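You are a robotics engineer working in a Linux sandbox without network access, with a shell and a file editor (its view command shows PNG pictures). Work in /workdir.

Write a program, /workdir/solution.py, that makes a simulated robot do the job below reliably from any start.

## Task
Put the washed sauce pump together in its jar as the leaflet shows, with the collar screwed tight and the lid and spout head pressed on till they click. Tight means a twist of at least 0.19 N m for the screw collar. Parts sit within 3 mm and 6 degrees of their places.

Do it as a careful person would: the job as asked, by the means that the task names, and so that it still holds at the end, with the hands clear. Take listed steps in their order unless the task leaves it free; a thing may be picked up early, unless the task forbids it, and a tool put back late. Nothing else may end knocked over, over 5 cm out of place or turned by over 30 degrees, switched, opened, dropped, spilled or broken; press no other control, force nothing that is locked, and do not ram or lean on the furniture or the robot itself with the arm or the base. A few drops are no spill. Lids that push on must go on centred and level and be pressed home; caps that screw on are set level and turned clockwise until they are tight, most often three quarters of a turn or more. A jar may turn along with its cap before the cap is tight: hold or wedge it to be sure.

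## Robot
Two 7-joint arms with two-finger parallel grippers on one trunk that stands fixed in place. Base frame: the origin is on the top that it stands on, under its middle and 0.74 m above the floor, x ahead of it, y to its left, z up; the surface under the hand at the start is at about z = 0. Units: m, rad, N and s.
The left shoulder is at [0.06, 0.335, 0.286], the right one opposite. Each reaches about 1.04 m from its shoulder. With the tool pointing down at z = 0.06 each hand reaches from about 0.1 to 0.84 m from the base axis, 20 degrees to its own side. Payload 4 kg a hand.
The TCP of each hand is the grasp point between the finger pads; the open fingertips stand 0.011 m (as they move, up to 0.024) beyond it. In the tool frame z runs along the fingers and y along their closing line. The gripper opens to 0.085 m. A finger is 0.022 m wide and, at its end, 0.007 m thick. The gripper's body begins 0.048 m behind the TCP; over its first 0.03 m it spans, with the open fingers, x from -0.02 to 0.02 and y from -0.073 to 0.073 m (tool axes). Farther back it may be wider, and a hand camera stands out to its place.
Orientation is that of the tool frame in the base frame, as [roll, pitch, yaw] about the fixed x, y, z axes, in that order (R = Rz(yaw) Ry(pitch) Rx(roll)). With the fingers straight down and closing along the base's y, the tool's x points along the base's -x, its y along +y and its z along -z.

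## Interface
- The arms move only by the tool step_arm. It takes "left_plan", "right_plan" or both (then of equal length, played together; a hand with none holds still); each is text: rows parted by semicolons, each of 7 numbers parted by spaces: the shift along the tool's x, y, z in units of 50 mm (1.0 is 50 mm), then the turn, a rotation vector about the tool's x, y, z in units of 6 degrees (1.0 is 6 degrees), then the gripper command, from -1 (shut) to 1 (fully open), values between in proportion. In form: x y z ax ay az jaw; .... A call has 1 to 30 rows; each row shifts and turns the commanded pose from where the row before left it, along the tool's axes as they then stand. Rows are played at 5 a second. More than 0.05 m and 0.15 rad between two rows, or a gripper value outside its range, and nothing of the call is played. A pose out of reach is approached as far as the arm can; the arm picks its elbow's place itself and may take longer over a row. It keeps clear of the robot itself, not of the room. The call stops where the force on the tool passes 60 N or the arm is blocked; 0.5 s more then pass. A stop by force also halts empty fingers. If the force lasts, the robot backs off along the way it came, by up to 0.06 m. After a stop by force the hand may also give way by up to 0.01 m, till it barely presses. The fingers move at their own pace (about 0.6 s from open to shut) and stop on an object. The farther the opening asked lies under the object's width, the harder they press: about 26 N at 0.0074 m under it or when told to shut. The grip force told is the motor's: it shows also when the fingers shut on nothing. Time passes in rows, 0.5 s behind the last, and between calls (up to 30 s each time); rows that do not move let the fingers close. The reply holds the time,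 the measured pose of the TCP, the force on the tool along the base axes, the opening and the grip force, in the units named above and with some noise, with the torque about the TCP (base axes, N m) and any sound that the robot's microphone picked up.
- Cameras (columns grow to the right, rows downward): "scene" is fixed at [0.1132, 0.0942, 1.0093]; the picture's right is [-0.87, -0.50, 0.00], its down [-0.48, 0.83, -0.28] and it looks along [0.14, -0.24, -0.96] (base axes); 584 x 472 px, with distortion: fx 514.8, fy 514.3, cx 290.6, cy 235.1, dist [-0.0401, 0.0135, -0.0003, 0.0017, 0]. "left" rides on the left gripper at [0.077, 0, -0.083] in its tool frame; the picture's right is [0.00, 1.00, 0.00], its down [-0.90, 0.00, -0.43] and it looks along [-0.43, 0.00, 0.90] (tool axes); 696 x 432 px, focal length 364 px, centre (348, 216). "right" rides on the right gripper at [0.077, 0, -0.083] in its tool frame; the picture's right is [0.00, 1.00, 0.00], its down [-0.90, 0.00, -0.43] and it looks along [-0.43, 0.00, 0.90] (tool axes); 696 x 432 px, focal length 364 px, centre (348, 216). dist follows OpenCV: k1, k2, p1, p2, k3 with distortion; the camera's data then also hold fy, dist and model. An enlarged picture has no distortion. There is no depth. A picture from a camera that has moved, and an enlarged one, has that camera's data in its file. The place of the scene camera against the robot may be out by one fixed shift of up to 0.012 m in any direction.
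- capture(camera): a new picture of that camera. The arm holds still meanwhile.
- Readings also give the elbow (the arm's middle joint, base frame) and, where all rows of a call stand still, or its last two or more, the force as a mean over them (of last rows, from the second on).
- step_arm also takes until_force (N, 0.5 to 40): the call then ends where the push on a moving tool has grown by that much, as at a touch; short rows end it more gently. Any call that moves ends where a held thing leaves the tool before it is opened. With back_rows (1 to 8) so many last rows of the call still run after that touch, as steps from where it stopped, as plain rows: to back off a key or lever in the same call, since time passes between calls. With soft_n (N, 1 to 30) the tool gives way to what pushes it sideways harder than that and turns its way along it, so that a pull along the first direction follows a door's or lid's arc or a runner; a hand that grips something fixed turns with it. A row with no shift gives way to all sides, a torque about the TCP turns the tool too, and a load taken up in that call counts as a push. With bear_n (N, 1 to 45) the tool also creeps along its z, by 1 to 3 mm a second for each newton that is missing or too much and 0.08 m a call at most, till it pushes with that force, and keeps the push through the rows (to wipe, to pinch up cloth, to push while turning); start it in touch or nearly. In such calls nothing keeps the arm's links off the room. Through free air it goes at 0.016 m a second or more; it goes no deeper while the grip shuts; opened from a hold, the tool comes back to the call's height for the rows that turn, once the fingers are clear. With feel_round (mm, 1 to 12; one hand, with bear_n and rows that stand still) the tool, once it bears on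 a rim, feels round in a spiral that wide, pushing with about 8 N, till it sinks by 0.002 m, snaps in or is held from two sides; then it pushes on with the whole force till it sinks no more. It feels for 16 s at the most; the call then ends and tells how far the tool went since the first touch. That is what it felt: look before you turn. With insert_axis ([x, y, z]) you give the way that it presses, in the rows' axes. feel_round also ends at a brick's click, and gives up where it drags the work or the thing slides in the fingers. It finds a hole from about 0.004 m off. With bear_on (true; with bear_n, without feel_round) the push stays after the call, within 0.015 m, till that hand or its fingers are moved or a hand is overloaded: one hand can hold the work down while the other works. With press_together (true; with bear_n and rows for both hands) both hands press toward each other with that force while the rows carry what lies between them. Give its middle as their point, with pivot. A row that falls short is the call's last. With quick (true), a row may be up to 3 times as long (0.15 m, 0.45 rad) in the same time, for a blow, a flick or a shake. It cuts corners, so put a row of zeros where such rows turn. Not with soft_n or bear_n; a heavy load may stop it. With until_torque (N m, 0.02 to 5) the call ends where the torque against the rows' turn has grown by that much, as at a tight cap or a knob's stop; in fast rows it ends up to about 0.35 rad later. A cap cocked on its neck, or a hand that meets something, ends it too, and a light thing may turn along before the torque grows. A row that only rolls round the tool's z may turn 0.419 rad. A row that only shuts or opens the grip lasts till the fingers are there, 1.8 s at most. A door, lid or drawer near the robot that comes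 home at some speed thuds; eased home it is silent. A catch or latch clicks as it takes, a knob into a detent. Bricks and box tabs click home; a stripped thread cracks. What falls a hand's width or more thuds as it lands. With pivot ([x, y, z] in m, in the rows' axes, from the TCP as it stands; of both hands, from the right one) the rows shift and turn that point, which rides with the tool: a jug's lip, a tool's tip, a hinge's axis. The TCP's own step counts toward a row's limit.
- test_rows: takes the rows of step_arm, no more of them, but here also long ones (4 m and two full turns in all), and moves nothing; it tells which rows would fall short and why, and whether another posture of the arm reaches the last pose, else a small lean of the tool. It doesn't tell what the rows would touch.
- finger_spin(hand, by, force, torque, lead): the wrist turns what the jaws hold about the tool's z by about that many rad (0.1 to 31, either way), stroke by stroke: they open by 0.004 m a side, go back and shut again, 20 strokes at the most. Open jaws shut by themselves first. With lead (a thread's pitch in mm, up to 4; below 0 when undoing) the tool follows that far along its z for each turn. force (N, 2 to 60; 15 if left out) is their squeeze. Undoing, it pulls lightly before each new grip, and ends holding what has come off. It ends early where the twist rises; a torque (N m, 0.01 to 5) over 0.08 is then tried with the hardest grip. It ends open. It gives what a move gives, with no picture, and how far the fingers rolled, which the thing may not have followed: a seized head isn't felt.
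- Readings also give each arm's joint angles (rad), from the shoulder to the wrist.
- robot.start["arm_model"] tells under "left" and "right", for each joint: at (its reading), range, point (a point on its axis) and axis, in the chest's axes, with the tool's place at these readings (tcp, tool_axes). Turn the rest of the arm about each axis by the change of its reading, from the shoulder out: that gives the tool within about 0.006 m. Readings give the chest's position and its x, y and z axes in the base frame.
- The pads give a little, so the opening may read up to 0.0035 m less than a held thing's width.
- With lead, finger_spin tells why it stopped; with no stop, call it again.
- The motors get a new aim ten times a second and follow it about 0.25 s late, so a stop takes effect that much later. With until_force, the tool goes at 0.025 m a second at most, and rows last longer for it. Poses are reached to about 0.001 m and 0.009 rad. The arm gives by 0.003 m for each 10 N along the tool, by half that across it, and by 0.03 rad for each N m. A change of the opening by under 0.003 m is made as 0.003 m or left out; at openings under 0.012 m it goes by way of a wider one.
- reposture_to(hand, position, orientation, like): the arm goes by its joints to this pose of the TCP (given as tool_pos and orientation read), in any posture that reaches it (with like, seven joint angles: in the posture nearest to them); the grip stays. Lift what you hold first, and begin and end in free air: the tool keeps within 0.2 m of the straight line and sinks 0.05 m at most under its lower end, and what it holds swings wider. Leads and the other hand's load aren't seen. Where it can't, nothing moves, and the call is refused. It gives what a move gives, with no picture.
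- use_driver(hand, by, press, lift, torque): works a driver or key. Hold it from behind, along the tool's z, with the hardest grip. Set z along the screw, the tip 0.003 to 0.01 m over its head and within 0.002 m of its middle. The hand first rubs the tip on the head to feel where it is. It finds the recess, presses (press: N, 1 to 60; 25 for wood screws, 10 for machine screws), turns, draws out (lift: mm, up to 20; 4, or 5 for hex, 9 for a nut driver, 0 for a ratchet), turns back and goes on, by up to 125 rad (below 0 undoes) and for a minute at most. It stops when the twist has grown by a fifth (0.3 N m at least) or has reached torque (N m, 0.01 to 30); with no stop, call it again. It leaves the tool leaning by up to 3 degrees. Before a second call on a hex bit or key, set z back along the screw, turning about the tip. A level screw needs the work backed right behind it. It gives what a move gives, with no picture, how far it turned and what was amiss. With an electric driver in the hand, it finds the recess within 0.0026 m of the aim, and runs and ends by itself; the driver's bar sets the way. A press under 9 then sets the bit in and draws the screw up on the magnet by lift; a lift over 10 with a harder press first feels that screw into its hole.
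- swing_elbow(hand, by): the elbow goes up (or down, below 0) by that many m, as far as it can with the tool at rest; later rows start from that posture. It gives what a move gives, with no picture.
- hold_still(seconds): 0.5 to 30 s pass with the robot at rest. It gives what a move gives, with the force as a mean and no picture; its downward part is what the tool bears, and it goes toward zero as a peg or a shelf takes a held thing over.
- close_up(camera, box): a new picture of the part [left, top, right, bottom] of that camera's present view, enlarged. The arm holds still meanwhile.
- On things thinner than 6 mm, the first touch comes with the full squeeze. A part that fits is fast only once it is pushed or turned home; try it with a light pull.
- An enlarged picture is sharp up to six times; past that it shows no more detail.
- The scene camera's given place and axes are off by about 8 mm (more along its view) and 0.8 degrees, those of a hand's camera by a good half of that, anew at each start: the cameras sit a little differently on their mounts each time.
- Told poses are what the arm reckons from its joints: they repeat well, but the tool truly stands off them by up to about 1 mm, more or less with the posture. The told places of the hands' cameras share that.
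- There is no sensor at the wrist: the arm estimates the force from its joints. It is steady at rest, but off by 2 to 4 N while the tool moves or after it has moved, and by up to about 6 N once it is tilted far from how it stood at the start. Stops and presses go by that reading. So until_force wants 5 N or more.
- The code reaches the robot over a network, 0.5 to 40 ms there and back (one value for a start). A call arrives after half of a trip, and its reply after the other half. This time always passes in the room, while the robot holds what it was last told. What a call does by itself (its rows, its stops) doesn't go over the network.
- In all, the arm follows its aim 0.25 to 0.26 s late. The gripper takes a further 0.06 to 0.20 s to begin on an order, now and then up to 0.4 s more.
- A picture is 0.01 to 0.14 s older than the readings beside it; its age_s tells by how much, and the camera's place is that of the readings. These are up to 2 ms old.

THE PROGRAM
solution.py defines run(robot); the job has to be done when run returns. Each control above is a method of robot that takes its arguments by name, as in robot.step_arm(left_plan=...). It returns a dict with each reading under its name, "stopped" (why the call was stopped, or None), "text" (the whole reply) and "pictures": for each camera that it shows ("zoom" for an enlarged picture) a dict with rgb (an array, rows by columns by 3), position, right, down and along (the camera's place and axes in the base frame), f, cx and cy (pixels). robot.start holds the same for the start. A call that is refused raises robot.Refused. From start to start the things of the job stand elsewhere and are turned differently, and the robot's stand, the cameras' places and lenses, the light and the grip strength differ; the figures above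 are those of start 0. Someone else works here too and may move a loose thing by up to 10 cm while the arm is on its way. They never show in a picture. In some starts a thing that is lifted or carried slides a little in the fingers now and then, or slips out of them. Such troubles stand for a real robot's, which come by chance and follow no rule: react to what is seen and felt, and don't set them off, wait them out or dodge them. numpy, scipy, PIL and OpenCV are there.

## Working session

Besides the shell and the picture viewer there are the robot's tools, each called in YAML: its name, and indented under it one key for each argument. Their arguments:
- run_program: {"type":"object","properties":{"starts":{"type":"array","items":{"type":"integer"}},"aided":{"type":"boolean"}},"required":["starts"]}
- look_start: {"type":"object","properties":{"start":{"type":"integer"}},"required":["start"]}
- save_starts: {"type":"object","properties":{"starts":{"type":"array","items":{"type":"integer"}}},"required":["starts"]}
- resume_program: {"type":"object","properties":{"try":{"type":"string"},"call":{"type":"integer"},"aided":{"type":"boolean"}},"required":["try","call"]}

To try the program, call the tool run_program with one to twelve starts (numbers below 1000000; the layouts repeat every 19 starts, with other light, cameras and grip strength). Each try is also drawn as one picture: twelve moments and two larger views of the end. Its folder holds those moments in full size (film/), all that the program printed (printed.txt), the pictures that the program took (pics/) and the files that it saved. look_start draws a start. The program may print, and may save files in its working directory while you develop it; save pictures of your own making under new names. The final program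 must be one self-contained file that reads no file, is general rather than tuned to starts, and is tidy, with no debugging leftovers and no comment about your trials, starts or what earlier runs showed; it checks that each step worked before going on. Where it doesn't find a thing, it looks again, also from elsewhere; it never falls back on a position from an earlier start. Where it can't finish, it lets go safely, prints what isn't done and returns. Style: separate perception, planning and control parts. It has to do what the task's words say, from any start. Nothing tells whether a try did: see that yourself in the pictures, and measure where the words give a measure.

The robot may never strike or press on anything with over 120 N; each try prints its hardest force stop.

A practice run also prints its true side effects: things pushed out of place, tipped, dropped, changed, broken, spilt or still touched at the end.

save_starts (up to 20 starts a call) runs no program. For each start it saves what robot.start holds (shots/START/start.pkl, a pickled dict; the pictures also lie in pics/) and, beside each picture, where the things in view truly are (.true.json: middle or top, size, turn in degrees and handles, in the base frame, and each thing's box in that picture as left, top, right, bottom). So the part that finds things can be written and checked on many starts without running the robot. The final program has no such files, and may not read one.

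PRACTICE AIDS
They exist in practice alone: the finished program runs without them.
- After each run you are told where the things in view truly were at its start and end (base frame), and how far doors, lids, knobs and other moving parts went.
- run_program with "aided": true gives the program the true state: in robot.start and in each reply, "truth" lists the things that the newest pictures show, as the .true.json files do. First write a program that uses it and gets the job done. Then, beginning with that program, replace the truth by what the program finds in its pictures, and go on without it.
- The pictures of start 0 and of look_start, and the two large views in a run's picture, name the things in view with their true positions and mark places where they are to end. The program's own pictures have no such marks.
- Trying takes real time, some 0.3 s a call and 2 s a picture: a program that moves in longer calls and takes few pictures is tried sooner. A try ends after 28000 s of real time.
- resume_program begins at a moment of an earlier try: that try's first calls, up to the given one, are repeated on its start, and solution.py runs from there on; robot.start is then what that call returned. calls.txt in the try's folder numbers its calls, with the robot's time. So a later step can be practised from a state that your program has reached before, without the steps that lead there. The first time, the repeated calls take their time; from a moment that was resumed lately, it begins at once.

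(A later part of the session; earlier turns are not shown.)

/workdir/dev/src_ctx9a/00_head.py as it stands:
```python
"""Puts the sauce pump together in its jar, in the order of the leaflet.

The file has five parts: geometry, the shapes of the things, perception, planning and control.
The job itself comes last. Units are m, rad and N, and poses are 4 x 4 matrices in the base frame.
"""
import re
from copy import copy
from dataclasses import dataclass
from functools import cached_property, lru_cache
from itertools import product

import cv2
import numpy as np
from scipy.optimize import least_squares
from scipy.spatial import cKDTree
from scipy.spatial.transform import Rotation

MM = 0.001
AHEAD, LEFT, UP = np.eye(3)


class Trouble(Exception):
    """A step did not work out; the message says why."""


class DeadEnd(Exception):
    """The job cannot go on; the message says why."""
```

```bash
cd /workdir && cat src/80_job.py
```

```text
class Assembly:
    """Puts the parts in, one by one, and looks after each step whether it has worked."""
    ROUNDS = 16             # of looking and acting, for one part
    HOVER = 0.05            # a hand stops this far over its goal to look
    CARRY_STEP = 0.015
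    HOME = 2.3 * MM         # a part that is seen or felt this near its seat counts as home
    SQUARE = 0.045          # a part that is seen turned by less than this counts as square to the jar
    TIGHT = 0.28            # N m

    def __init__(self, bench):
        self.bench, self.tried = bench, []
        self.grasp, self.hold, self.source = None, None, None
        self.lid_gap = 0.0      # how far over its seat the lid has clicked in; it lifts all later parts

    @property
    def arm(self):
        return self.bench.arm

    def install(self, part):
        """Does for the part whatever its state calls for, over and over, till it is home."""
        self.bench.sounds.clear()
        self.tried.clear()
        troubled = False
        for _ in range(self.ROUNDS):
            try:
                if troubled:
                    self.let_go()
                    self.bench.locate_stack()
                troubled = False
                if self.advance(part):
                    return self.bench.add_to_stack(part)
            except (Trouble, self.arm.robot.Refused) as trouble:
                print(f"{part.name}: {trouble}")
                troubled = True
        raise DeadEnd(f"the {part.name} would not go in")

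    def advance(self, part):
        """Looks where the part is and takes it one step further. Returns whether it is home.

        A fallen part is first stood up, and one that lies askew on its host and hides it is first set aside.
        """
        bench = self.bench
        if not bench.find_threaded(part):
            bench.locate(part.name)
            bench.review([bench.look()], part.name, "leaflet")
        elif self.drive_home(part):
            return True
        pose, options, obstacles = self.situation(part)
        if not is_standing(pose):
            plan, carry_out = plan_righting(part, pose, options, obstacles), self.rearrange
        elif part.hides_host and pose[2, 3] > bench.top / 2:
            plan, carry_out = plan_shift(part, pose, options, obstacles), self.rearrange
        else:
            plan, carry_out = plan_insertion(part, pose, options, obstacles, bench.poses["jar"], bench.top), self.insert
        if plan:
            carry_out(part, *plan)
        else:
            self.make_room(part)
        return False

    def situation(self, part):
        """The part's pose, the grasps for it that have not been tried yet, and what stands round it."""
        pose, obstacles = self.bench.poses[part.name], self.bench.obstacles(part.name)
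        options = grasps(part, pose, obstacles)
        return pose, [grasp for grasp in options if not any(map(grasp.is_like, self.tried))] or options, obstacles

    def make_room(self, part):
        """Shifts a part that cannot be dealt with where it lies, or else a loose one that hems it in."""
        bench = self.bench
        for mover in (part, *bench.neighbours(part)):
            if mover is not part:
                bench.locate(mover.name)
            plan = plan_shift(mover, *self.situation(mover))
            if plan:
                return self.rearrange(mover, *plan)
        bench.review(bench.tour(), part.name)
        raise Trouble("neither hand can take it where it lies")

    # Taking, carrying and putting down

    def pick(self, part, grasp):
        """Comes down on the part, looks once more that it is still there, and grips it."""
        bench, tool, pose = self.bench, grasp.tool, self.bench.poses[part.name]
        self.tried.append(grasp)
        bench.use(grasp.side)
        self.arm.set_fingers(grasp.opening)
        self.arm.travel(raised(tool, self.HOVER))
        for height in (self.HOVER, 0):
            self.arm.descend(raised(tool, height))
            seen = bench.measure(part.name, pose, 0.008 if height else 0.004)
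            if seen.support < part.thing.credible:
                raise Trouble("it is no longer where it was seen")
            shift = (transform(seen.pose, grasp.place * UP) - transform(pose, grasp.place * UP)) * (1, 1, 0)
            tool, pose = shifted(tool, shift), seen.pose if height else shifted(pose, shift)
            bench.place(part.name, pose)
        self.arm.move(tool, step=2 * MM)
        self.arm.set_fingers(0)
        self.arm.settle()
        self.grasp, self.source, self.hold = grasp, tool, inverse(self.arm.pose) @ pose
        self.check_hold(part)

    def check_hold(self, part):
        self.bench.poses[part.name] = self.arm.pose @ self.hold
        if not self.arm.holds(self.grasp.width):
            raise Trouble("it is not between the fingers")

    def carry(self, part, goal):
        """Takes the held part up, across and down to the tool's goal."""
        path = route(self.arm.side, raised(self.arm.aim, 0.03), goal, loaded_hand(self.grasp, self.hold),
                     self.bench.obstacles(part.name))
        if path:
            self.arm.move(*path, step=self.CARRY_STEP)
            self.arm.descend(goal, self.CARRY_STEP)
        else:
            self.arm.travel(goal)
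        self.check_hold(part)

    def measure_hold(self, part):
        """Looks how the part sits between the fingers. The glints on a polished one would only mislead."""
        self.arm.settle()
        self.check_hold(part)
        if not part.covers:
            guess = self.arm.pose @ self.hold
            pads = self.arm.pose @ make_pose((fingertip(self.grasp.width) - PAD) * UP)
            fit = fit_held(part.thing, guess, self.bench.zoom(part.name, guess, 0.015), pads)
            if fit.support < part.thing.credible:
                raise Trouble("it does not sit between the fingers as it should")
            self.hold = inverse(self.arm.pose) @ fit.pose
            self.bench.poses[part.name] = fit.pose

    def open_fingers(self):
        grasp, self.grasp = self.grasp, None
        self.bench.poses[grasp.part.name] = self.arm.pose @ self.hold
        self.arm.set_fingers(grasp.opening)

    def release(self, part):
        """Opens the fingers and draws them up past the part."""
        self.open_fingers()
        top = part.thing.shape.heights(self.bench.poses[part.name])[1]
        self.arm.move(raised(self.arm.aim, max(top + self.HOVER - self.arm.aim[2, 3], 0.02)), step=self.CARRY_STEP)

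    def put_down(self, part, tool):
        """Carries the part to where the tool's pose lets it rest on the table, and leaves it there."""
        self.carry(part, raised(tool, 0.03))
        spare = lowest_point(tool, hand_boxes(self.grasp.width) + hand_boxes(self.grasp.opening)) - 2 * MM
        self.arm.feel(raised(tool, -np.clip(spare, 0, 6 * MM)), 6, step=2 * MM)
        self.release(part)

    def let_go(self):
        """After trouble: puts back what is still held, and brings the hand up into free air."""
        if self.grasp and self.arm.holds(self.grasp.width):
            try:
                self.put_down(self.grasp.part, self.source)
            except Trouble as trouble:
                print(f"It cannot be put back: {trouble}")
        if self.grasp:
            self.open_fingers()
        self.arm.rise()

    def rearrange(self, part, grasp, tool):
        self.pick(part, grasp)
        self.put_down(part, tool)

    # Putting in

    def find_mouth(self, part):
        """Looks, from where the hand is, where the top of the part's host stands."""
        bench, host = self.bench, THINGS[part.host]
        fit = bench.measure(part.host, bench.poses[part.host], 0.005)
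        if fit.support < host.credible:
            raise Trouble(f"the {part.host} is not where it was")
        if host.period:
            bench.place(part.host, fit.pose)
        return host.top(fit.pose)

    def line_up(self, part, mouth):
        """The tool's pose that has the held part upright under its host's mouth, with its bottom at z = 0."""
        self.measure_hold(part)
        mouth = mouth if part.hides_host else self.find_mouth(part)
        yaw = yaw_of(self.arm.pose @ self.hold)
        if part.snaps:
            yaw += wrap(yaw_of(self.bench.poses["jar"]) - yaw, np.pi / 2)
        return upright(*mouth[:2], 0, yaw) @ inverse(self.hold)

    def insert(self, part, grasp, tool):
        """Fetches a standing part and lowers it into or onto the parts before it."""
        bench, mouth = self.bench, None
        if part.hides_host:
            bench.use(grasp.side)
            self.arm.set_fingers(Arm.WIDEST)
            self.arm.travel(raised(tool, self.HOVER))
            mouth = self.find_mouth(part)
        self.pick(part, grasp)
        tool, hover = raised(tool, -(tool @ self.hold)[2, 3]), bench.top + self.HOVER
        self.carry(part, raised(tool, hover))
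        for _ in range(3):
            planned, tool = tool, self.line_up(part, mouth)
            if distance(planned, tool) > 4 * MM or angle_between(planned, tool) > 0.1:
                self.arm.move(raised(tool, hover), step=5 * MM)
                tool = self.line_up(part, mouth)
            if self.lower(part, tool):
                return self.release(part)
            self.arm.move(raised(tool, hover), step=self.CARRY_STEP)
        raise Trouble(f"it does not go onto the {part.host}")

    def lower(self, part, tool):
        """Lowers the held part as far as it goes and the fingers have room. Returns whether it has gone in."""
        arm, bench = self.arm, self.bench
        mouth = THINGS[part.host].shape.heights(bench.poses[part.host])[1]
        ready = raised(tool, mouth + 4 * MM)
        arm.move(raised(tool, bench.top + 0.015), step=0.01)
        if self.meets(part, ready) is not None:
            return False
        arm.trim(ready)
        hand = hand_boxes(self.grasp.width) + hand_boxes(self.grasp.opening)
        reach = mouth + 4 * MM - part.seat + (8 if part.snaps else 2) * MM
        bottom = raised(arm.aim, -lowest_release(ready, hand, bench.obstacles(part.name), reach))
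        height = self.meets(part, bottom)
        for twist in (0.2, -0.4):
            if height is not None and part.seat + 0.01 < height < mouth - 5 * MM and not part.snaps:
                bottom, eased = turned(bottom, twist, bench.poses[part.name][:3, 3]), raised(arm.aim, 0.012)
                arm.move(eased, raised(bottom, eased[2, 3] - bottom[2, 3]), step=5 * MM)
                height = self.meets(part, bottom)
        gone_in = not part.snaps if height is None else height < max(mouth - 5 * MM, part.seat + 4 * MM)
        if gone_in and part.snaps:
            arm.feel(bottom, 22, step=MM)
        return gone_in

    def meets(self, part, tool):
        """Feels its way to the tool's pose. Returns the height at which the held part is stopped, or None."""
        touched = self.arm.feel(tool, 8, step=3 * MM)
        self.check_hold(part)
        return self.bench.poses[part.name][2, 3] if touched else None

    # Driving home

    def awaits_click(self, part):
        """Whether the part has yet to click, or something has popped out again."""
        return self.bench.sounds[-1] == "pop" if self.bench.sounds else part.snaps

    def drive_home(self, part):
        """Presses or screws down a part that sits on the axis. Returns whether it is then home."""
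        highest = part.home + self.lid_gap + self.HOME
        if part.thread:
            self.screw_down(part)
        elif not part.snaps and self.bench.poses[part.name][2, 3] < highest:
            return True
        height = self.press(part, 28 if part.snaps else 15)
        if self.awaits_click(part):
            height = self.press(part, 40)
        if part.thread and height > highest:
            self.unscrew(part)
        if height > highest or self.awaits_click(part):
            return False
        if part.name == "lid":
            self.lid_gap = max(height - part.home, 0)
        elif part.name == "spout":
            self.square_up(part)
        return True

    def square_up(self, part):
        """Turns the part about its axis till it is seen to be square to the jar."""
        bench = self.bench
        for _ in range(4):
            if not bench.find_threaded(part):
                break
            pose, jar = bench.poses[part.name], bench.poses["jar"]
            askew = wrap(yaw_of(pose) - yaw_of(jar), np.pi / 2)
            if abs(askew) < self.SQUARE:
                return
            plan = plan_insertion(part, *self.situation(part), jar, bench.top)
            if not plan:
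                break
            self.pick(part, plan[0])
            self.arm.move(turned(self.arm.aim, -askew, pose[:3, 3]), rest=2)
            self.release(part)
        raise Trouble("it is not seen to be square to the jar")

    def press(self, part, force):
        """Pushes the part down with the fingertips. Returns the height at which it is then felt to sit."""
        arm, pose = self.arm, self.bench.poses[part.name]
        tool = fingers_down(arm.side, arm.roll, part.thing.top(pose), fingertip(part.press) * UP)
        arm.set_fingers(part.press)
        arm.travel(raised(tool, 0.015))
        arm.feel(raised(tool, 5 * MM), 8)
        arm.feel(raised(tool, part.home - pose[2, 3] - force / 2 * MM), force, step=MM if force > 20 else 2 * MM)
        height = pose[2, 3] + arm.pose[2, 3] - tool[2, 3]
        arm.rise()
        return height

    def come_round(self, part):
        """Brings the open fingers round a part that sits on the axis."""
        arm, pose = self.arm, self.bench.poses[part.name]
        tool = fingers_down(arm.side, 0, pose[:3, 3] + part.hold * UP, fingertip(part.width) * UP)
        arm.set_fingers(part.width + 0.016)
        arm.travel(tool)
        arm.trim(tool)

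    def unscrew(self, part):
        """Undoes a part that has got tight too early, and leaves it loose on its neck."""
        self.come_round(part)
        self.arm.screw(-20, -3 * MM, 1.0)
        self.arm.set_fingers(part.width + 0.016)
        self.arm.move(raised(self.arm.aim, self.HOVER), step=self.CARRY_STEP)
        raise Trouble("it got tight before it was down")

    def screw_down(self, part):
        """Screws the part down, then feels in small steps that it is tight."""
        arm = self.arm
        self.come_round(part)
        if not any(arm.screw(20, 3 * MM, 0.25) for _ in range(3)):
            raise Trouble("it turns without getting tight")
        arm.move(turned(arm.aim, 0.6), turned(arm.aim, 0.55), rest=3)
        idle, twists = arm.twist, []
        arm.set_fingers(0)
        while len(twists) < 12 and not (len(twists) > 2 and np.mean(twists[-3:]) > self.TIGHT):
            arm.move(turned(arm.aim, -0.015), rest=3)
            twists.append(abs(arm.twist - idle))
        arm.set_fingers(part.width + 0.016)
        arm.move(raised(arm.aim, self.HOVER), step=self.CARRY_STEP)
        if np.mean(twists[-3:]) <= self.TIGHT:
            raise Trouble("it is not tight yet")


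def run(robot):
    bench = Bench(robot)
    assembly = Assembly(bench)
    try:
        bench.survey()
        for part in PARTS:
            assembly.install(part)
            print(f"The {part.name} is in.")
    except (Trouble, DeadEnd, robot.Refused) as reason:
        missing = [part.name for part in PARTS if part.name not in bench.stack]
        print(f"Stopped: {reason}. Not put in: {', '.join(missing)}.")
    try:
        assembly.let_go()
        bench.arm.travel(lookouts(bench.side)[0])
    except (Trouble, robot.Refused) as trouble:
        print(f"The hand is not back in its place: {trouble}")
```

```bash
cd /workdir && cat src/50_planning.py src/60_control.py
```

```text
# ======================================================================================
# Planning: where the hands can go, and how a part is best taken and put down
# ======================================================================================

SIDES = dict(left=1, right=-1)
UPPER_ARM, FOREARM, WRIST = 0.4207, 0.3144, 0.3095
JOINT_SIGNS = dict(left=np.array([-1, 1, 1, 1, 1, 1, 1]), right=np.array([1, 1, -1, 1, -1, 1, -1]))
WALLS = (0.72, 0.65)    # how near the walls of the nook may be, ahead and to the sides
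ELBOW_OUT = 0.565       # how far out to its side an elbow may go
OTHER_HAND = -0.3       # how far over to the other side a hand may go
TRAVEL_HEIGHT = 0.32    # an empty hand passes over everything at this height
PAD = 0.008             # a part is held this far behind the fingertips
MOST_LEAN = 1.1         # how far from plumb the hand may lean
YAWS = np.arange(24) * np.pi / 12


def shoulder(side):
    return np.array([0.06, 0.3354 * SIDES[side], 0.2859])


def joints_for(side, pose):
    """The joint angles that bring the tool to the pose with the elbow up."""
    span = pose[:3, 3] - WRIST * pose[:3, 2] - shoulder(side)
    swing = np.arctan2(span[1], span[0])
    elbow = np.arccos(np.clip((span @ span - UPPER_ARM ** 2 - FOREARM ** 2) / (2 * UPPER_ARM * FOREARM), -1, 1))
    lean = np.arctan2(np.hypot(*span[:2]), span[2])
    lean -= np.arctan2(FOREARM * np.sin(elbow), UPPER_ARM + FOREARM * np.cos(elbow))
    wrist = turn([0, -lean - elbow, 0]) @ turn([0, 0, -swing]) @ pose[:3, :3] @ np.diag([-1, -1, 1])
    twist = np.arctan2(wrist[1, 2], wrist[0, 2])
    wrist = turn([0, 0, -twist]) @ wrist
    bend, roll = np.arctan2(wrist[0, 2], wrist[2, 2]), np.arctan2(wrist[1, 0], wrist[1, 1])
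    return np.array([swing, lean, 0, elbow, twist, bend, roll]) * JOINT_SIGNS[side]


def leeway(side, pose):
    """How far the arm is from its limits, a flip of its wrist, the walls and the other arm; below 0 it is barred."""
    joints = joints_for(side, pose)
    swing, _, _, elbow, twist, bend, roll = np.abs(joints)
    elbow_out = shoulder("left")[1] - UPPER_ARM * np.sin(joints[0]) * np.sin(joints[1])
    unflipped = bend * (np.cos(twist) + np.sin(twist))
    spots = transform(pose, [(0, 0, -0.02), (0.05, 0, -0.1), (0, 0, -WRIST)])[:, :2] * (1, SIDES[side])
    from_other_arm = np.linalg.norm(spots - shoulder("right")[:2], axis=1).min()
    room = min(np.min(WALLS - spots) - 0.055, ELBOW_OUT - elbow_out, from_other_arm - 0.135,
               spots[:, 1].min() - OTHER_HAND)
    return min(elbow - 0.3, 2.53 - elbow, 2.04 - bend, 2.7 - roll, 2.2 - swing, unflipped, 5 * room)


def strain(side, pose):
    """A cost for working at the pose and straight above it; infinite where the arm cannot."""
    least, roll = min(leeway(side, pose), leeway(side, overhead(pose))), joints_for(side, pose)[6]
    if least < 0.04 or abs(joints_for(side, overhead(pose))[6] - roll) > 2:
        return np.inf
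    return 3 * max(0.2 - least, 0) + 0.12 * abs(roll) + 3 * max(-SIDES[side] * pose[1, 3], 0)


def overhead(pose):
    return raised(pose, max(TRAVEL_HEIGHT - pose[2, 3], 0))


def clearance(pose, boxes, obstacles):
    """The least gap, up to 3 cm, between boxes that ride on the tool and the obstacles, which are points."""
    local = transform(inverse(pose), obstacles)
    around = Box(np.min([box.low for box in boxes], axis=0), np.max([box.high for box in boxes], axis=0))
    local = local[around.gap(local) < 0.03]
    return min(box.gap(local).min(initial=0.03) for box in boxes)


def lowest_point(pose, boxes):
    return transform(pose, np.vstack([box.corners for box in boxes]))[:, 2].min()


def lookouts(side, far=False):
    """Poses from which a hand's camera sees its half of the table; the first is where the hand waits."""
    places = [(0.33, 0.44, -90, 0), (0.33, 0.2, -90, 0), (0.33, 0.0, -90, 0), (0.33, 0.1, 0, 15)]
    if far:
        places += [(0.34, 0.3, 90, 0), (0.48, 0.45, 60, 0), (0.26, 0.52, 180, 0), (0.3, 0.12, 180, 0)]
    sign = SIDES[side]
    return [tool_pose((x, sign * y, 0.38), sign * np.radians(yaw), np.radians(pitch)) for x, y, yaw, pitch in places]


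def calibration_poses(side, jar):
    """Poses that show the jar from all round, from near by and from farther off."""
    facing = np.arctan2(*(shoulder(side) - jar[:3, 3])[1::-1])
    rolls = np.array([-2.35, -0.8, 0.8, 2.35]) * SIDES[side]
    far = [tool_pose(jar[:3, 3] + TRAVEL_HEIGHT * UP - 0.1 * heading(yaw), yaw) for yaw in facing + rolls]
    near = [tool_pose(jar[:3, 3] + 0.17 * UP, yaw) for yaw in facing - rolls]
    return [pose for pose in far + near if leeway(side, pose) > 0]


def viewpoint(side, joints, points, screens, obstacles, eyes):
    """A pose high over the points from which the hand's camera sees them well, and not as the eyes did; or None."""
    target, hand = points.mean(axis=0), hand_boxes(0.085)

    def cost(pose):
        if leeway(side, pose) < 0.04 or clearance(pose, hand, obstacles) < 0.025:
            return np.inf
        eye = transform(pose, HAND_CAMERA)
        likeness = sum(max(0.55 - np.linalg.norm(unit(eye - target) - unit(other - target)), 0) for other in eyes)
        return (10 * hidden_from(eye, points, screens).mean() + 8 * likeness + 6 * (1 + pose[2, 2])
                + 0.2 * np.abs(joints_for(side, pose) - joints).max() + min(strain(side, pose), 3))

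    poses = [tool_pose(target + (TRAVEL_HEIGHT - target[2]) * (UP - np.tan(pitch) * heading(yaw)), yaw, pitch)
             for yaw in YAWS[::2] for pitch in (0, 0.3, 0.6, -0.6)]
    best = min(poses, key=cost)
    return best if np.isfinite(cost(best)) else None


def fingers_down(side, roll, point, spot):
    """The pose with the fingers straight down, and the wrist near this roll, that has a spot of the tool at a point."""
    poses = [tool_pose(point, yaw) @ make_pose(-spot) for yaw in YAWS]
    best = min(poses, key=lambda pose: strain(side, pose) + 0.3 * abs(joints_for(side, pose)[6] - roll))
    if np.isinf(strain(side, best)):
        raise Trouble("the hand cannot stand straight over it")
    return best


@dataclass
class Grasp:
    """A way to take a part."""
    part: Part
    side: str
    tool: np.ndarray
    place: float            # where the pads meet the part, along its axis
    width: float            # what the fingers close on
    opening: float          # how wide they come
    cost: float

    def is_like(self, other):
        return (self.side == other.side and distance(self.tool, other.tool) < 0.012
                and angle_between(self.tool, other.tool) < 0.3)


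def approaches(part, pose):
    """Ways to come at the part as it lies: the place along its axis, its width there, the tool's turn and a cost."""
    def rotation(yaw, pitch):
        return tool_pose(np.zeros(3), yaw, pitch)[:3, :3]

    axis, steep = pose[:3, 2], np.linspace(-0.78, 0.78, 7)
    if is_standing(pose):
        for yaw, pitch in product(YAWS, (0, 0.2, 0.35, 0.5, 0.7, -0.2, -0.35, -0.6)):
            cost = 3 * abs(pitch) + 0.5 * (pitch < 0)
            yield part.hold + PAD, part.width, turn_onto(UP, axis) @ rotation(yaw, pitch), cost
    elif is_overturned(pose):
        for place, yaw, pitch in product(part.places, YAWS[::2], steep):
            yield place, part.waist, turn_onto(-UP, axis) @ rotation(yaw, pitch), abs(pitch)
    else:
        along, length = np.arctan2(axis[1], axis[0]), 2 * part.thing.shape.middle[2]
        for yaw, pitch in product((along, along + np.pi), steep):
            for (rank, place), bank in product(enumerate(part.places), (0, -0.2, 0.2, -0.4, 0.4)):
                yield place, part.waist, turn(bank * axis) @ rotation(yaw, pitch), abs(pitch) + 4 * abs(bank) + rank / 2
            if length < 0.06:
                by_the_ends = turn_onto(heading(along), axis) @ rotation(yaw + np.pi / 2, pitch)
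                yield length / 2, length, by_the_ends, abs(pitch) + 4


def grasps(part, pose, obstacles):
    """The ways to take the part from above where it lies, the cheapest first."""
    body, found = transform(pose, part.thing.shape.surface), []
    floor = pose[2, 3] + part.hold if is_standing(pose) else body[:, 2].min() + MM
    obstacles = obstacles[np.linalg.norm(obstacles[:, :2] - pose[:2, 3], axis=1) < 0.45]
    for place, width, rotation, cost in approaches(part, pose):
        aimed = make_pose(transform(pose, place * UP), rotation) @ make_pose((PAD - fingertip(width)) * UP)
        upward = unit(UP - rotation[2, 1] * rotation[:, 1])
        bite = np.abs(upward @ rotation) @ (0.011, 0, PAD)
        for spare in (0.02, 0.01, 0.006):
            hand = hand_boxes(width + spare)
            retreat = max(floor - lowest_point(aimed, hand[4:] + hand_boxes(width)[4:]), 0) / upward[2]
            tool = shifted(aimed, retreat * upward)
            strains = {side: strain(side, tool) for side in SIDES}
            if np.isinf(min(strains.values())) or clearance(tool, hand_boxes(width + 8 * MM), body) < 1.5 * MM:
                break
            gap = min(clearance(raised(tool, height), hand, obstacles) for height in (0, 0.03, 0.06, 0.1))
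            if gap > 1.5 * MM and lowest_point(tool, hand[:4]) > 8 * MM and bite - retreat > 2.5 * MM:
                total = cost + 200 * max(0.012 - gap, 0) + 100 * (0.02 - spare)
                found += [Grasp(part, side, tool, place, width, width + spare, total + strains[side]) for side in SIDES]
                if gap > 0.012:
                    break
    return sorted((grasp for grasp in found if np.isfinite(grasp.cost)), key=lambda grasp: grasp.cost)


def loaded_hand(grasp, hold):
    """Boxes round the hand and the part that it holds."""
    body = transform(hold, grasp.part.thing.shape.surface)
    return hand_boxes(grasp.width) + [Box(body.min(axis=0), body.max(axis=0))]


def plan_transfer(options, pose, goals_for, obstacles, lift=0.0):
    """The cheapest of the grasps, and the tool's pose at the goal; or None.

    goals_for(grasp) gives (the part's pose, a cost). The hand has to be free from lift above the goal upwards.
    """
    best, least = None, np.inf
    for grasp in options:
        side, hold, hand = grasp.side, inverse(grasp.tool) @ pose, hand_boxes(grasp.opening)
        for goal, cost in goals_for(grasp) if grasp.cost < least else ():
            tool = goal @ inverse(hold)
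            drop = max(2 * MM - lowest_point(tool, hand), 0)
            cost += grasp.cost + 100 * drop
            if cost >= least or drop > grasp.part.may_drop:
                continue
            tool = raised(tool, drop)
            cost += strain(side, tool) + 0.2 * abs(joints_for(side, tool)[6] - joints_for(side, grasp.tool)[6])
            if (cost < least and all(clearance(raised(tool, lift + height), hand, obstacles) > 5 * MM
                                     for height in (0, 0.05, 0.1))
                    and route(side, raised(grasp.tool, 0.03), raised(tool, 0.03), loaded_hand(grasp, hold), obstacles)):
                best, least = (grasp, tool), cost
    return best


def plan_insertion(part, pose, options, obstacles, jar, top):
    """A transfer to the jar, whose parts so far reach up to top. The spout is to point over the label."""
    height = max(part.seat, top - part.hold)
    quarters = [turned(raised(jar, height), quarter * np.pi / 2) for quarter in range(4)]
    if part.name == "spout":
        goals = zip(quarters, (0, 6, 6, 6))
    elif part.name == "lid":
        goals = zip(quarters, (0, 0, 0, 0))
    else:
        goals = ((upright(*jar[:2, 3], height, yaw), 0) for yaw in YAWS[::2])
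    goals = list(goals)
    return plan_transfer(options, pose, lambda grasp: goals, obstacles, lift=0.02)


def free_places(thing, lie, near, obstacles):
    """Poses on the table that leave room round the thing in this lie, with a cost for the way there."""
    low = cKDTree(obstacles[:, :2])
    for spot, yaw in product(product(np.arange(0.2, 0.57, 0.06), np.arange(-0.48, 0.49, 0.06)), YAWS[::2]):
        pose = upright(*spot, 0, yaw) @ lie
        room = low.query(transform(pose, thing.shape.samples)[:, :2])[0].min()
        if room > 0.03:
            yield pose, 3 * ground_distance(pose, near) + 20 * max(0.06 - room, 0)


def plan_righting(part, pose, options, obstacles):
    """A transfer that stands a fallen part up on a free spot, or that lays an overturned one on its side."""
    standing = list(free_places(part.thing, part.thing.lies[0], pose, obstacles))

    def goals_for(grasp):
        if is_overturned(pose):
            rotations = [turn(sign * np.pi / 2 * grasp.tool[:3, 1]) for sign in (-1, 1)]
        else:
            rotations = [turn_onto(pose[:3, 2], UP)]
        for rotation in rotations:
            lean = np.arccos(-rotation[2] @ grasp.tool[:3, 2])
            if lean < MOST_LEAN:
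                lie = part.thing.shape.resting(rotation @ pose[:3, :3])
                yield from ((place @ lie, cost + 2 * lean ** 2) for place, cost in standing)

    return plan_transfer(options, pose, goals_for, obstacles)


def plan_shift(part, pose, options, obstacles):
    """A transfer that leaves the part as it lies, but elsewhere: in the open, where it can be stood up."""
    lie = part.thing.on_table(pose)
    lie = shifted(lie, -part.thing.middle(lie) * (1, 1, 0))
    goals = []
    for goal, cost in free_places(part.thing, lie, pose, obstacles):
        axis = goal[:3, 2]
        pitch = 0 if is_standing(goal) else -0.78
        tool = tool_pose(part.thing.middle(goal), np.arctan2(axis[1], axis[0]), pitch)
        if ground_distance(goal, pose) > 0.05 and clearance(tool, hand_boxes(0.085), obstacles) > 0.01:
            goals.append((goal, cost + 2 * min(strain(side, tool) for side in SIDES)))
    goals = sorted(goals, key=lambda goal: goal[1])[:100]
    return plan_transfer(options, pose, lambda grasp: goals, obstacles)


def route(side, start, end, boxes, obstacles):
    """Poses that lead from over the start to over the end at the lowest safe height, or None."""
    twist = wrap(np.arctan2(*end[1::-1, 1]) - np.arctan2(*start[1::-1, 1]))
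    for spin in (twist, twist - np.copysign(2 * np.pi, twist)):
        for height in np.arange(max(start[2, 3], end[2, 3]), 0.45, 0.015):
            first, last = raised(start, height - start[2, 3]), turned(raised(end, height - end[2, 3]), -spin)
            count = int(max(distance(first, last) / 0.015, (angle_between(first, last) + abs(spin)) / 0.12)) + 2
            path = [turned(blend(first, last, share), share * spin) for share in np.linspace(0, 1, count)]
            if any(leeway(side, pose) < 0 for pose in path):
                break
            if all(clearance(pose, boxes, obstacles) > 0.025 for pose in path):
                return path
    return None


def lowest_release(tool, hand, obstacles, reach):
    """How far, up to reach, the tool can sink from this pose before the hand comes too near anything."""
    for depth in np.arange(0, reach, MM):
        if clearance(raised(tool, -depth - MM), hand, obstacles) < 1.5 * MM:
            return depth
    return reach

# ======================================================================================
# Control
# ======================================================================================

class Arm:
    """One arm: its latest readings, the pose that it was last sent to, and its moves."""
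    ROW_SHIFT, ROW_TURN, ROWS_PER_CALL = 0.05, np.radians(6), 30
    WIDEST, CAREFUL_BELOW = 0.085, 0.2

    def __init__(self, robot, side, sounds):
        self.robot, self.side, self.sounds = robot, side, sounds
        self.read(robot.start)
        self.aim, self.asked_opening = self.pose, min(self.opening, self.WIDEST)

    @property
    def roll(self):
        return self.joints[6]

    def read(self, reply):
        """Takes in a reply. Returns why its call was stopped, or None."""
        rotation = Rotation.from_euler("xyz", reply[f"{self.side}_orientation"]).as_matrix()
        self.pose = make_pose(reply[f"{self.side}_tool_pos"], rotation)
        self.force = np.array(reply[f"{self.side}_force"])
        self.twist = reply[f"{self.side}_ft_torque"][2]
        self.joints = np.array(reply[f"{self.side}_joint angles"])
        self.elbow = reply[f"{self.side}_elbow"]
        self.opening = reply[f"{self.side}_opening"]
        self.sounds += re.findall("snap|pop", " ".join(re.findall("heard:.*", reply["text"])))
        self.at_rest = False
        return reply["stopped"]

    def row(self, start, end):
        step = inverse(start) @ end
        numbers = [*step[:3, 3] / self.ROW_SHIFT, *rotvec_of(step[:3, :3]) / self.ROW_TURN,
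                   2 * self.asked_opening / self.WIDEST - 1]
        return " ".join(f"{number:.6f}" for number in numbers)

    def tuck_elbow(self):
        """A turning hand makes the elbow stray. Lifts it again if need be; returns how far the hand may now turn."""
        if abs(self.joints[2]) > 0.3 and abs(self.elbow[1]) > ELBOW_OUT - 0.08:
            self.read(self.robot.swing_elbow(hand=self.side, by=0.3))
        return np.clip((ELBOW_OUT - abs(self.elbow[1])) / 0.2, 0.15, 0.9)

    def follow(self, poses, **options):
        """Plays one row for each pose. Returns why it stopped early, or None."""
        while poses:
            turns = np.cumsum([angle_between(a, b) for a, b in zip([self.aim, *poses], poses[:self.ROWS_PER_CALL])])
            count = np.count_nonzero(turns < self.tuck_elbow())
            part, poses = [self.aim, *poses[:count]], poses[count:]
            plan = "; ".join(self.row(a, b) for a, b in zip(part, part[1:]))
            reply = self.robot.step_arm(**{f"{self.side}_plan": plan}, **options)
            stopped = self.read(reply) or ("it is out of reach" if "out of reach" in reply["text"] else None)
            self.aim = self.pose if stopped else part[-1]
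            if stopped or distance(self.pose, self.aim) > 0.012:
                return stopped or "the arm is held back"
        return None

    def line(self, goals, step):
        poses = []
        for start, end in zip([self.aim, *goals], goals):
            count = int(max(distance(start, end) / step - 1e-6, angle_between(start, end) / 0.13)) + 1
            poses += [blend(start, end, (i + 1) / count) for i in range(count)]
        return poses

    def move(self, *goals, step=0.03, rest=0):
        """Goes straight from goal to goal by step metres a row, then stays there for rest rows."""
        stopped = self.follow(self.line(goals, step) + [goals[-1]] * rest)
        if stopped:
            raise Trouble(stopped)

    def feel(self, goal, force, step=5 * MM):
        """Goes straight for the goal till the push has grown by force. Returns whether it was stopped."""
        return bool(self.follow(self.line([goal], step), until_force=force))

    def trim(self, goal):
        """Makes up for what the tool stands off the goal that it was sent to."""
        for _ in range(2):
            self.settle()
            if distance(self.pose, goal) < 0.25 * MM and angle_between(self.pose, goal) < 0.003:
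                break
            self.move(goal @ inverse(self.pose) @ self.aim)

    def descend(self, goal, step=0.03):
        """Comes down to the goal: briskly at first, and with care where things may stand."""
        careful = raised(goal, max(self.CAREFUL_BELOW - goal[2, 3], 0))
        if self.aim[2, 3] > careful[2, 3] + MM:
            self.move(careful, step=step)
        if distance(self.aim, goal) > 0.1 * MM and self.feel(goal, 10):
            raise Trouble("the hand met something on its way down")

    def rise(self):
        """Goes straight up into free air, even if the fingers come off something on the way."""
        if self.aim[2, 3] < TRAVEL_HEIGHT - MM:
            stopped = self.follow(self.line([overhead(self.aim)], 0.03))
            if "left the tool" in (stopped or ""):
                self.rise()
            elif self.pose[2, 3] < TRAVEL_HEIGHT - 0.03:
                raise Trouble(stopped)

    def swing(self, goal):
        """Goes to the goal by its joints. Returns False if the robot finds no way there."""
        try:
            stopped = self.read(self.robot.reposture_to(
                hand=self.side, position=goal[:3, 3].tolist(), like=joints_for(self.side, goal).tolist(),
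                orientation=Rotation.from_matrix(goal[:3, :3]).as_euler("xyz").tolist()))
        except self.robot.Refused:
            return False
        self.aim = self.pose if stopped else goal
        if stopped:
            raise Trouble(stopped)
        return True

    def travel(self, goal):
        """Rises, swings over the table, if need be by a detour, and comes down to the goal."""
        self.rise()
        if not (self.swing(overhead(goal)) or self.swing(lookouts(self.side)[1]) and self.swing(overhead(goal))):
            raise Trouble("the arm finds no way there")
        self.descend(goal)

    def set_fingers(self, opening):
        self.asked_opening = float(np.clip(opening, 0, self.WIDEST))
        self.follow([self.aim] * 5)

    def holds(self, width):
        return self.asked_opening == 0 and abs(self.opening - width) < 4.5 * MM

    def screw(self, angle, pitch, twist):
        """Turns what lies between the fingers clockwise, stroke by stroke. Returns whether the twist was reached."""
        stopped = self.read(self.robot.finger_spin(hand=self.side, by=angle, force=20, torque=twist, lead=pitch / MM))
        self.aim, self.asked_opening = self.pose, self.opening
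        return "twist" in (stopped or "")

    def settle(self):
        if not self.at_rest:
            self.read(self.robot.hold_still(seconds=0.5))
            self.at_rest = True
```

```bash
cd /workdir && cat src/70_bench.py src/25_parts.py src/00_head.py; cat dev/drop2.py; python3 dev/build.py dev/spy.py dev/hook.py dev/drop2.py
```

```text
# ======================================================================================
# The job
# ======================================================================================

LIKELY = 0.2            # the least rating of a place in wide views
TABLE = ((-0.02, 0.82), (-0.72, 0.72))
WORKTOP = ((0.04, 0.64), (-0.6, 0.6))
FAR_EDGE = ((0.45, 0.8), (-0.36, 0.36))


class Bench:
    """The two hands with their cameras, what they have heard, and where they have seen the things."""

    def __init__(self, robot):
        self.sounds, self.side, self.poses, self.stack = [], "right", {}, ["jar"]
        self.arms = {side: Arm(robot, side, self.sounds) for side in SIDES}
        self.cameras = {side: Camera(robot, arm) for side, arm in self.arms.items()}

    @property
    def arm(self):
        return self.arms[self.side]

    @property
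    def camera(self):
        return self.cameras[self.side]

    @property
    def sides(self):
        """Both hands, the working one first."""
        return sorted(SIDES, key=lambda side: side != self.side)

    @property
    def top(self):
        """How high the jar and the parts in it reach."""
        return max(THINGS[name].shape.heights(self.poses[name])[1] for name in self.stack)

    def screens(self, *but):
        return FIXTURES + [(THINGS[name].bulk or THINGS[name].shape, pose) for name, pose in self.poses.items()
                           if name not in but]

    def obstacles(self, *but):
        return np.vstack([transform(pose, shape.surface) for shape, pose in self.screens(*but)])

    def neighbours(self, part):
        """The loose parts that lie next to this one, the nearest first."""
        body = cKDTree(transform(self.poses[part.name], part.thing.shape.surface))
        gaps = [(body.query(transform(self.poses[other.name], other.thing.shape.samples))[0].min(), other)
                for other in PARTS if other.name in self.poses and other.name not in (part.name, *self.stack)]
        return [other for gap, other in sorted(gaps, key=lambda pair: pair[0]) if gap < 0.04]

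    def use(self, side):
        """Makes this hand the working one, while the other waits out of the way."""
        if side != self.side:
            self.arm.travel(lookouts(self.side)[0])
            self.side = side

    def past_fingers(self, view):
        return view.behind([(Shape(*hand_boxes(self.arm.opening)[4:]), self.arm.pose)])

    def look(self):
        return self.past_fingers(self.camera.look())

    def zoom(self, name, pose, margin=0.012):
        """An enlarged view of the thing at the pose, behind all else that is known."""
        points = transform(pose, THINGS[name].shape.surface)
        open_to_view = ~hidden_from((self.arm.pose @ self.camera.mount)[:3, 3], points, self.screens(name))
        view = self.past_fingers(self.camera.zoom(points[open_to_view] if open_to_view.any() else points, margin))
        return view.behind(view.screens + self.screens(name))

    def tour(self, far=False):
        """Wide views of the table from both hands."""
        views = []
        for side in self.sides:
            self.use(side)
            for pose in lookouts(side, far):
                self.arm.travel(pose)
                views.append(self.look())
        return views

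    def is_over_jar(self, name):
        return name in self.poses and ground_distance(self.poses[name], self.poses["jar"]) < 0.02

    def place(self, name, pose):
        """Notes a thing's pose. The jar and its lid take along all that is in them."""
        if name in self.stack and name in self.poses:
            old = self.poses[name]
            quarter_turn = THINGS[name].period
            moved = upright(*pose[:2, 3], old[2, 3], yaw_of(old) + wrap(yaw_of(pose) - yaw_of(old), quarter_turn))
            self.poses.update({member: moved @ inverse(old) @ self.poses[member] for member in self.poses
                               if self.is_over_jar(member)})
        else:
            self.poses[name] = pose

    def add_to_stack(self, part):
        jar, yaw = self.poses["jar"], yaw_of(self.poses[part.name])
        self.poses[part.name] = upright(*jar[:2, 3], part.home, yaw - wrap(yaw - yaw_of(jar), np.pi / 2))
        self.stack.append(part.name)

    def measure(self, name, guess, reach):
        """The fit of a resting thing near the guess, from where the hand is now."""
        return fit_resting(THINGS[name], guess, self.zoom(name, guess, reach + 0.004), reach)

    def inspect(self, name, guess):
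        """Goes to look closely for a thing near the guess: at a loose one from two sides, at the jar from one.

        The fit counts for less where much of the thing is hidden, and for more while the camera is not yet true.
        """
        thing, views = THINGS[name], []
        screens = self.screens(name, *(part.name for part in PARTS if self.is_over_jar(part.name)))
        points = transform(guess, thing.shape.samples)
        sideways = points[:, 1].mean()
        self.use(self.side if SIDES[self.side] * sideways > -0.05 else "left" if sideways > 0 else "right")
        for _ in range(1 if name in self.stack else 2):
            eyes = [view.eye for view in views]
            tool = viewpoint(self.side, self.arm.joints, points, screens, self.obstacles(), eyes)
            if tool is None:
                return Fit(guess, 0.0)
            self.arm.travel(tool)
            views.append(self.zoom(name, guess, 0.02))
        fit = fit_resting(thing, guess, *views, 0.014) if name in self.stack else fit_loose(thing, guess, views, 0.015)
        hidden = min(hidden_from(view.eye, transform(fit.pose, thing.shape.samples), screens).mean() for view in views)
        return Fit(fit.pose, fit.support * min(1.4 * (1 - hidden), 1) * (1 if self.camera.calibrated else 1.3))

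    def candidates(self, name, views, region):
        """Where the wide views may show the thing: on the table, or fallen onto the jar."""
        thing = THINGS[name]
        views = [view.behind(view.screens + self.screens(*(self.stack if name in self.stack else [name])))
                 for view in views]
        if name in self.stack:
            places = scan(thing, thing.lies, views, region, self.poses[name][2, 3] if name in self.poses else 0.0)
        else:
            shelf = 0.106 if "lid" in self.stack else 0.096
            places = scan(thing, thing.lies, views, region)
            places += scan(thing, thing.lies, views, np.add.outer(self.poses["jar"][:2, 3], (-0.06, 0.05)), shelf)
        return [fit.pose for fit in distinct(thing, places) if fit.support > LIKELY]

    def guesses(self, name):
        """Where to look for a thing: where it was last seen, then where ever wider searches may show it."""
        if name in self.poses:
            yield self.poses[name] if name in self.stack else THINGS[name].on_table(self.poses[name])
        yield from self.candidates(name, [self.look()], WORKTOP)[:2]
        yield from self.candidates(name, self.tour(), WORKTOP)[:3]
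        for _ in range(2):
            yield from self.candidates(name, self.tour(far=True), TABLE)[:3]

    def locate(self, name):
        """Finds a thing and notes its pose. A doubtful fit is only taken when no sure one turns up."""
        fits = []
        for guess in self.guesses(name):
            fits.append(self.inspect(name, guess))
            if fits[-1].support > THINGS[name].sure:
                break
        if not fits or best_of(fits).support < THINGS[name].credible:
            raise DeadEnd(f"the {name} is nowhere to be seen")
        self.place(name, best_of(fits).pose)

    def locate_stack(self):
        self.locate("lid" if "lid" in self.stack else "jar")

    def find_threaded(self, part):
        """Whether a part that was last known to be over the jar now sits on its axis; notes its pose if so."""
        if not self.is_over_jar(part.name):
            return False
        roll = self.arm.roll
        pose = self.look_along_axis(part, roll)
        if pose is None:
            self.locate_stack()
            pose = self.look_along_axis(part, roll - np.copysign(np.pi / 2, roll))
        if pose is not None:
            self.poses[part.name] = pose
        return pose is not None

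    def look_along_axis(self, part, roll):
        """The pose of the part on the jar's axis or in the barrel's bore, or None; seen with this roll of the wrist."""
        last = self.poses[part.name]
        home = upright(*self.poses["jar"][:2, 3], part.home, yaw_of(last))
        top = home[:3, 3] + (max(part.thing.shape.heights(last)[1], self.top) - part.home) * UP
        if part.covers:
            self.arm.travel(fingers_down(self.side, roll, top + 0.15 * UP, self.camera.mount[:3, 3]))
            return home if covers_dark(self.poses["barrel"], self.zoom(part.name, home), *part.covers) else None
        self.arm.travel(fingers_down(self.side, roll, top + 0.06 * UP, np.zeros(3)))
        self.arm.set_fingers(Arm.WIDEST)
        rise = max(last[2, 3] - part.home, 0)
        view = self.zoom(part.name, raised(home, min(rise, 0.01)), 0.012 + rise / 2)
        fit = fit_threaded(part.thing, home, view, rise + 3 * MM)
        return fit.pose if fit.support > part.thing.credible else None

    def review(self, views, *but):
        """Brings the places of the loose things up to date, as far as the wide views can tell."""
        for name, thing in THINGS.items():
            if name in self.stack or name in but:
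                continue
            screened = [view.behind(view.screens + self.screens(name)) for view in views]
            known = name in self.poses
            if known and (rate(thing, self.poses[name], screened) or Fit(None, 1)).support > LIKELY / 2:
                continue
            if known or len(views) > 1:
                places = scan(thing, thing.lies if known else thing.lies[:1], screened,
                              FAR_EDGE if name == "leaflet" else WORKTOP)
                if places and places[0].support > LIKELY:
                    self.poses[name] = places[0].pose

    def survey(self):
        """Finds the jar, sets both cameras true on it, and then finds all else."""
        self.use("left")
        self.arm.travel(lookouts("left")[0])
        self.locate("jar")
        jar_views = [view for side in self.sides for view in self.calibrate_camera(side)]
        views = self.tour()
        self.review(views)
        jar_views = [view.behind(view.screens + self.screens("jar")) for view in jar_views + views]
        self.poses["jar"] = face_label(self.poses["jar"], jar_views)

    def calibrate_camera(self, side):
        """Finds how this hand's camera truly sits. Returns the views of the jar that this took."""
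        for _ in range(3):
            self.use(side)
            views = []
            for pose in calibration_poses(side, self.poses["jar"]):
                self.arm.travel(pose)
                views.append(self.zoom("jar", self.poses["jar"], 0.02))
            correction, fit = calibrate(THINGS["jar"], self.poses["jar"], views)
            if fit.support > 0.55:
                self.camera.mount, self.camera.calibrated = self.camera.mount @ correction, True
                self.place("jar", fit.pose)
                return [view.corrected(correction) for view in views]
            self.locate("jar")
        raise DeadEnd(f"the {side} hand's views of the jar do not agree")

# ======================================================================================
# The things of the job. Each has its origin under its axis, where it meets the table when it stands.
# ======================================================================================

@dataclass
class Thing:
    """What a thing looks like, and how it can lie on the table."""
    shape: Shape
    colour: str
    period: float = 0.0     # the turn after which it looks the same when it stands; 0 where it is round
    falls: tuple = ()       # the other ways in which it comes to rest, as degrees about its y and then its x axis
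    swing: float = np.pi    # how far it may stand turned
    bulk: Shape = None      # what it hides of other things, where its shape has gaps
    share: float = 0.5      # how much of it, at the least, shows its colour
    sure: float = 0.6       # the support that leaves no doubt about a fit

    @cached_property
    def lies(self):
        """Its poses at rest, the standing one first."""
        return [self.shape.resting(Rotation.from_euler("yx", fall, degrees=True).as_matrix())
                for fall in ((0, 0), *self.falls)]

    @cached_property
    def leanings(self):
        """Its poses with all the tilts that it can have when something props it up."""
        step = np.clip(0.015 / self.shape.radius, 0.2, 0.4)
        most = np.pi if len(self.lies) > 1 else 0.7
        spins = np.arange(0, self.period, max(2 * step, self.period / 6)) if self.period else [0]
        return [self.shape.resting(turn(tilt * LEFT) @ turn(spin * UP))
                for tilt in np.arange(step, most, step) for spin in spins]

    @property
    def credible(self):
        """The least support with which a fit is believed."""
        return 0.75 * self.sure

    @property
    def coarse_step(self):
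        """The step at which a wide view is searched for it."""
        return float(np.clip(self.shape.radius / 9, 2.5 * MM, 8 * MM))

    def middle(self, pose):
        return transform(pose, self.shape.middle)

    def top(self, pose):
        return transform(pose, 2 * self.shape.middle[2] * UP)

    def on_table(self, pose):
        """The pose in which it would come to rest on the table, straight under the given one."""
        axis = pose[:3, 2]
        tilt = min(map(tilt_of, self.lies), key=lambda tilt: abs(tilt - tilt_of(pose)))
        rotation = turn((tilt - tilt_of(pose)) * unit(np.cross(UP, axis))) @ pose[:3, :3]
        return shifted(self.shape.resting(rotation), self.middle(pose) * (1, 1, 0))


def lying_along(start, direction):
    """A frame at start (in mm) whose z axis runs in the given direction of the y-z plane."""
    return make_pose(np.array(start) * MM, turn([np.arctan2(-direction[0], direction[1]), 0, 0]))


ON_SIDE, OVERTURNED = (90, 0), (180, 0)
THINGS = dict(
    jar=Thing(Shape(Turned([(0, 0), (14, 0), (14, 9), (13, 10), (0, 10)], core=(63, 63)),
                    Turned([(4, 10), (10, 10), (10, 99), (9, 100), (5, 100), (4, 99)], core=(50, 50), blank=(0,)),
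                    grain=4 * MM),
              "grey", np.pi / 2),
    leaflet=Thing(Shape(Turned([(0, -2), (1, -2), (1, 0), (0, 0)], core=(152, 209), blank=(1,),
                               frame=make_pose((0.0765, 0, 0.1335), turn([0, -np.radians(60), 0]))), grain=0.012),
                  "grey", 2 * np.pi, swing=0.4),
    lid=Thing(Shape(Turned([(0, 8), (11, 8), (11, 12), (9, 14), (0, 14)], core=(50, 50), hole=16.3),
                    Turned([(1, 0), (3.5, 0), (3.5, 8), (1, 8)], core=(50, 50)),
                    Turned([(16.3, 8), (22.2, 8), (22.2, 14), (22.2, 33), (21.2, 34), (18.3, 34), (16.3, 32)],
                           blank=(0, 1))),
              "grey", np.pi / 2, ((65, 0),)),
    spout=Thing(Shape(Turned([(8.6, 0), (18, 0), (19, 1), (19, 30), (17, 32), (0, 32), (0, 14), (6, 14), (6, 2.5)]),
                      Turned([(0, 0), (5.2, 0), (5.2, 60), (0, 60)], frame=lying_along((0, -18, 22), (-1, 0)),
                             blank=(1, 2)),
                      Turned([(0, 0), (5.2, 0), (5.2, 13), (0, 13)], frame=lying_along((0, -80.5, 20), (-0.45, -0.9)),
                             blank=(1,))),
                "red", 2 * np.pi, ((90, 9), (-90, 9), OVERTURNED)),
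    bush=Thing(Shape(Turned([(8.6, 0), (11.4, 0), (12.4, 1), (12.4, 8), (20.4, 8), (20.4, 16.6), (20, 17),
                             (6.8, 17), (6.4, 16.6), (6.4, 2.2)])),
               "blue", 0, (ON_SIDE, OVERTURNED)),
    ring=Thing(Shape(Turned([(8.6, 0), (13.5, 0), (13.9, 0.4), (13.9, 15.6), (13.5, 16), (8.6, 16),
                             (6.7, 14.1), (6.7, 1.9)])),
               "yellow", 0, (ON_SIDE,)),
    collar=Thing(Shape(Turned([(23, 0), (28, 0), (28, 34.5), (26.5, 36), (10.3, 36), (9.8, 35.5), (9.8, 32),
                               (23, 32)])),
                 "grey", 0, (ON_SIDE, OVERTURNED)),
    barrel=Thing(Shape(Turned([(0, 0), (13, 0), (16, 3), (16, 114), (21, 114), (21, 121.6), (20.6, 122),
                               (15, 122), (13, 120), (13, 10), (0, 10)], blank=(9,))),
                 "grey", 0, ((87.5, 0),)),
    rest=Thing(Shape(Turned([(0, 0), (1, 0), (1, 10), (0, 10)], core=(24, 24)),
                     Turned([(5.5, 10), (9.3, 10), (9.3, 20), (5.5, 20)], blank=(0,))),
               "plain", np.pi / 2),
    spring=Thing(Shape(Coil(11, 1, [(0, 1), (1, 3), (9, 55), (10, 57)])), "grey", 2 * np.pi, (ON_SIDE,),
                 bulk=Shape(Turned([(10, 0), (12, 0), (12, 58), (10, 58)])), share=0.25, sure=0.42),
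    plunger=Thing(Shape(Turned([(0, 0), (10.4, 0), (12.4, 2), (12.4, 16), (6, 16), (6, 94.2), (4.2, 96), (0, 96)])),
                  "plain", 0, ((94.7, 0),), sure=0.55),
    ball=Thing(Shape(Sphere(9)), "plain"),
)

POST = Shape(Turned([(0, 0), (52, 0), (52, 300), (0, 300)]), grain=0.01)
TRUNK = Shape(Turned([(0, 0), (65, 0), (65, 300), (0, 300)]), grain=0.01)
FIXTURES = [(POST, upright(0.06, 0.335)), (POST, upright(0.06, -0.335)), (TRUNK, upright(0, 0))]
"""Puts the sauce pump together in its jar, in the order of the leaflet.

First come geometry and the models of the things and the hand, then perception, planning and control.
The job itself comes last. Units are m, rad and N, and poses are 4 x 4 matrices in the base frame.
"""
import re
from copy import copy
from dataclasses import dataclass
from functools import cached_property, lru_cache
from itertools import product

import cv2
import numpy as np
from scipy.optimize import least_squares
from scipy.spatial import cKDTree
from scipy.spatial.transform import Rotation

MM = 0.001
AHEAD, LEFT, UP = np.eye(3)


class Trouble(Exception):
    """A step did not work out; the message says why."""


class DeadEnd(Exception):
    """The job cannot go on; the message says why."""


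# ---- test only: lets parts fall on purpose at the end of the carry, to practise the recovery ----
_rng=[None]; _done=set(); DROP=dict(lid=.9,barrel=.25,ball=.2,spring=.25,plunger=.3,bush=.35,collar=.4,ring=.35,spout=.5)
_carry=Assembly.carry
def _dropping_carry(self,part,goal):
    if _rng[0] is None: _rng[0]=np.random.default_rng(int(abs(_S['robot'].start['left_tool_pos'][0])*1e5)+SEED)
    rng=_rng[0]
    if part.name not in _done:
        _done.add(part.name)
        if rng.random()<DROP[part.name]:
            boxes=loaded_hand(self.grasp,self.hold)
            path=route(self.arm.side,raised(self.arm.aim,.03),goal,boxes,self.bench.obstacles(part.name))
            if path:
                rows=self.arm.line(path,self.CARRY_STEP); rows+=[rows[-1]]*4; k=len(rows)-int(rng.uniform(3,12))
                log('!! TEST DROP',part.name,k,len(rows))
                arm=self.arm; a=max(k-10,0); arm.follow(rows[:a]); poses=[arm.aim]+rows[a:k+3]; plan=[]
                for i,(p,q) in enumerate(zip(poses,poses[1:])):
                    arm.asked_opening=0 if i+a<k-1 else self.grasp.width+.012; plan.append(arm.row(p,q))
                arm.read(arm.robot.step_arm(**{arm.side+'_plan':'; '.join(plan)})); arm.aim=arm.pose
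                arm.set_fingers(0); self.check_hold(part); raise Trouble('test drop')
    return _carry(self,part,goal)
Assembly.carry=_dropping_carry
SEED=0
2144 lines
```

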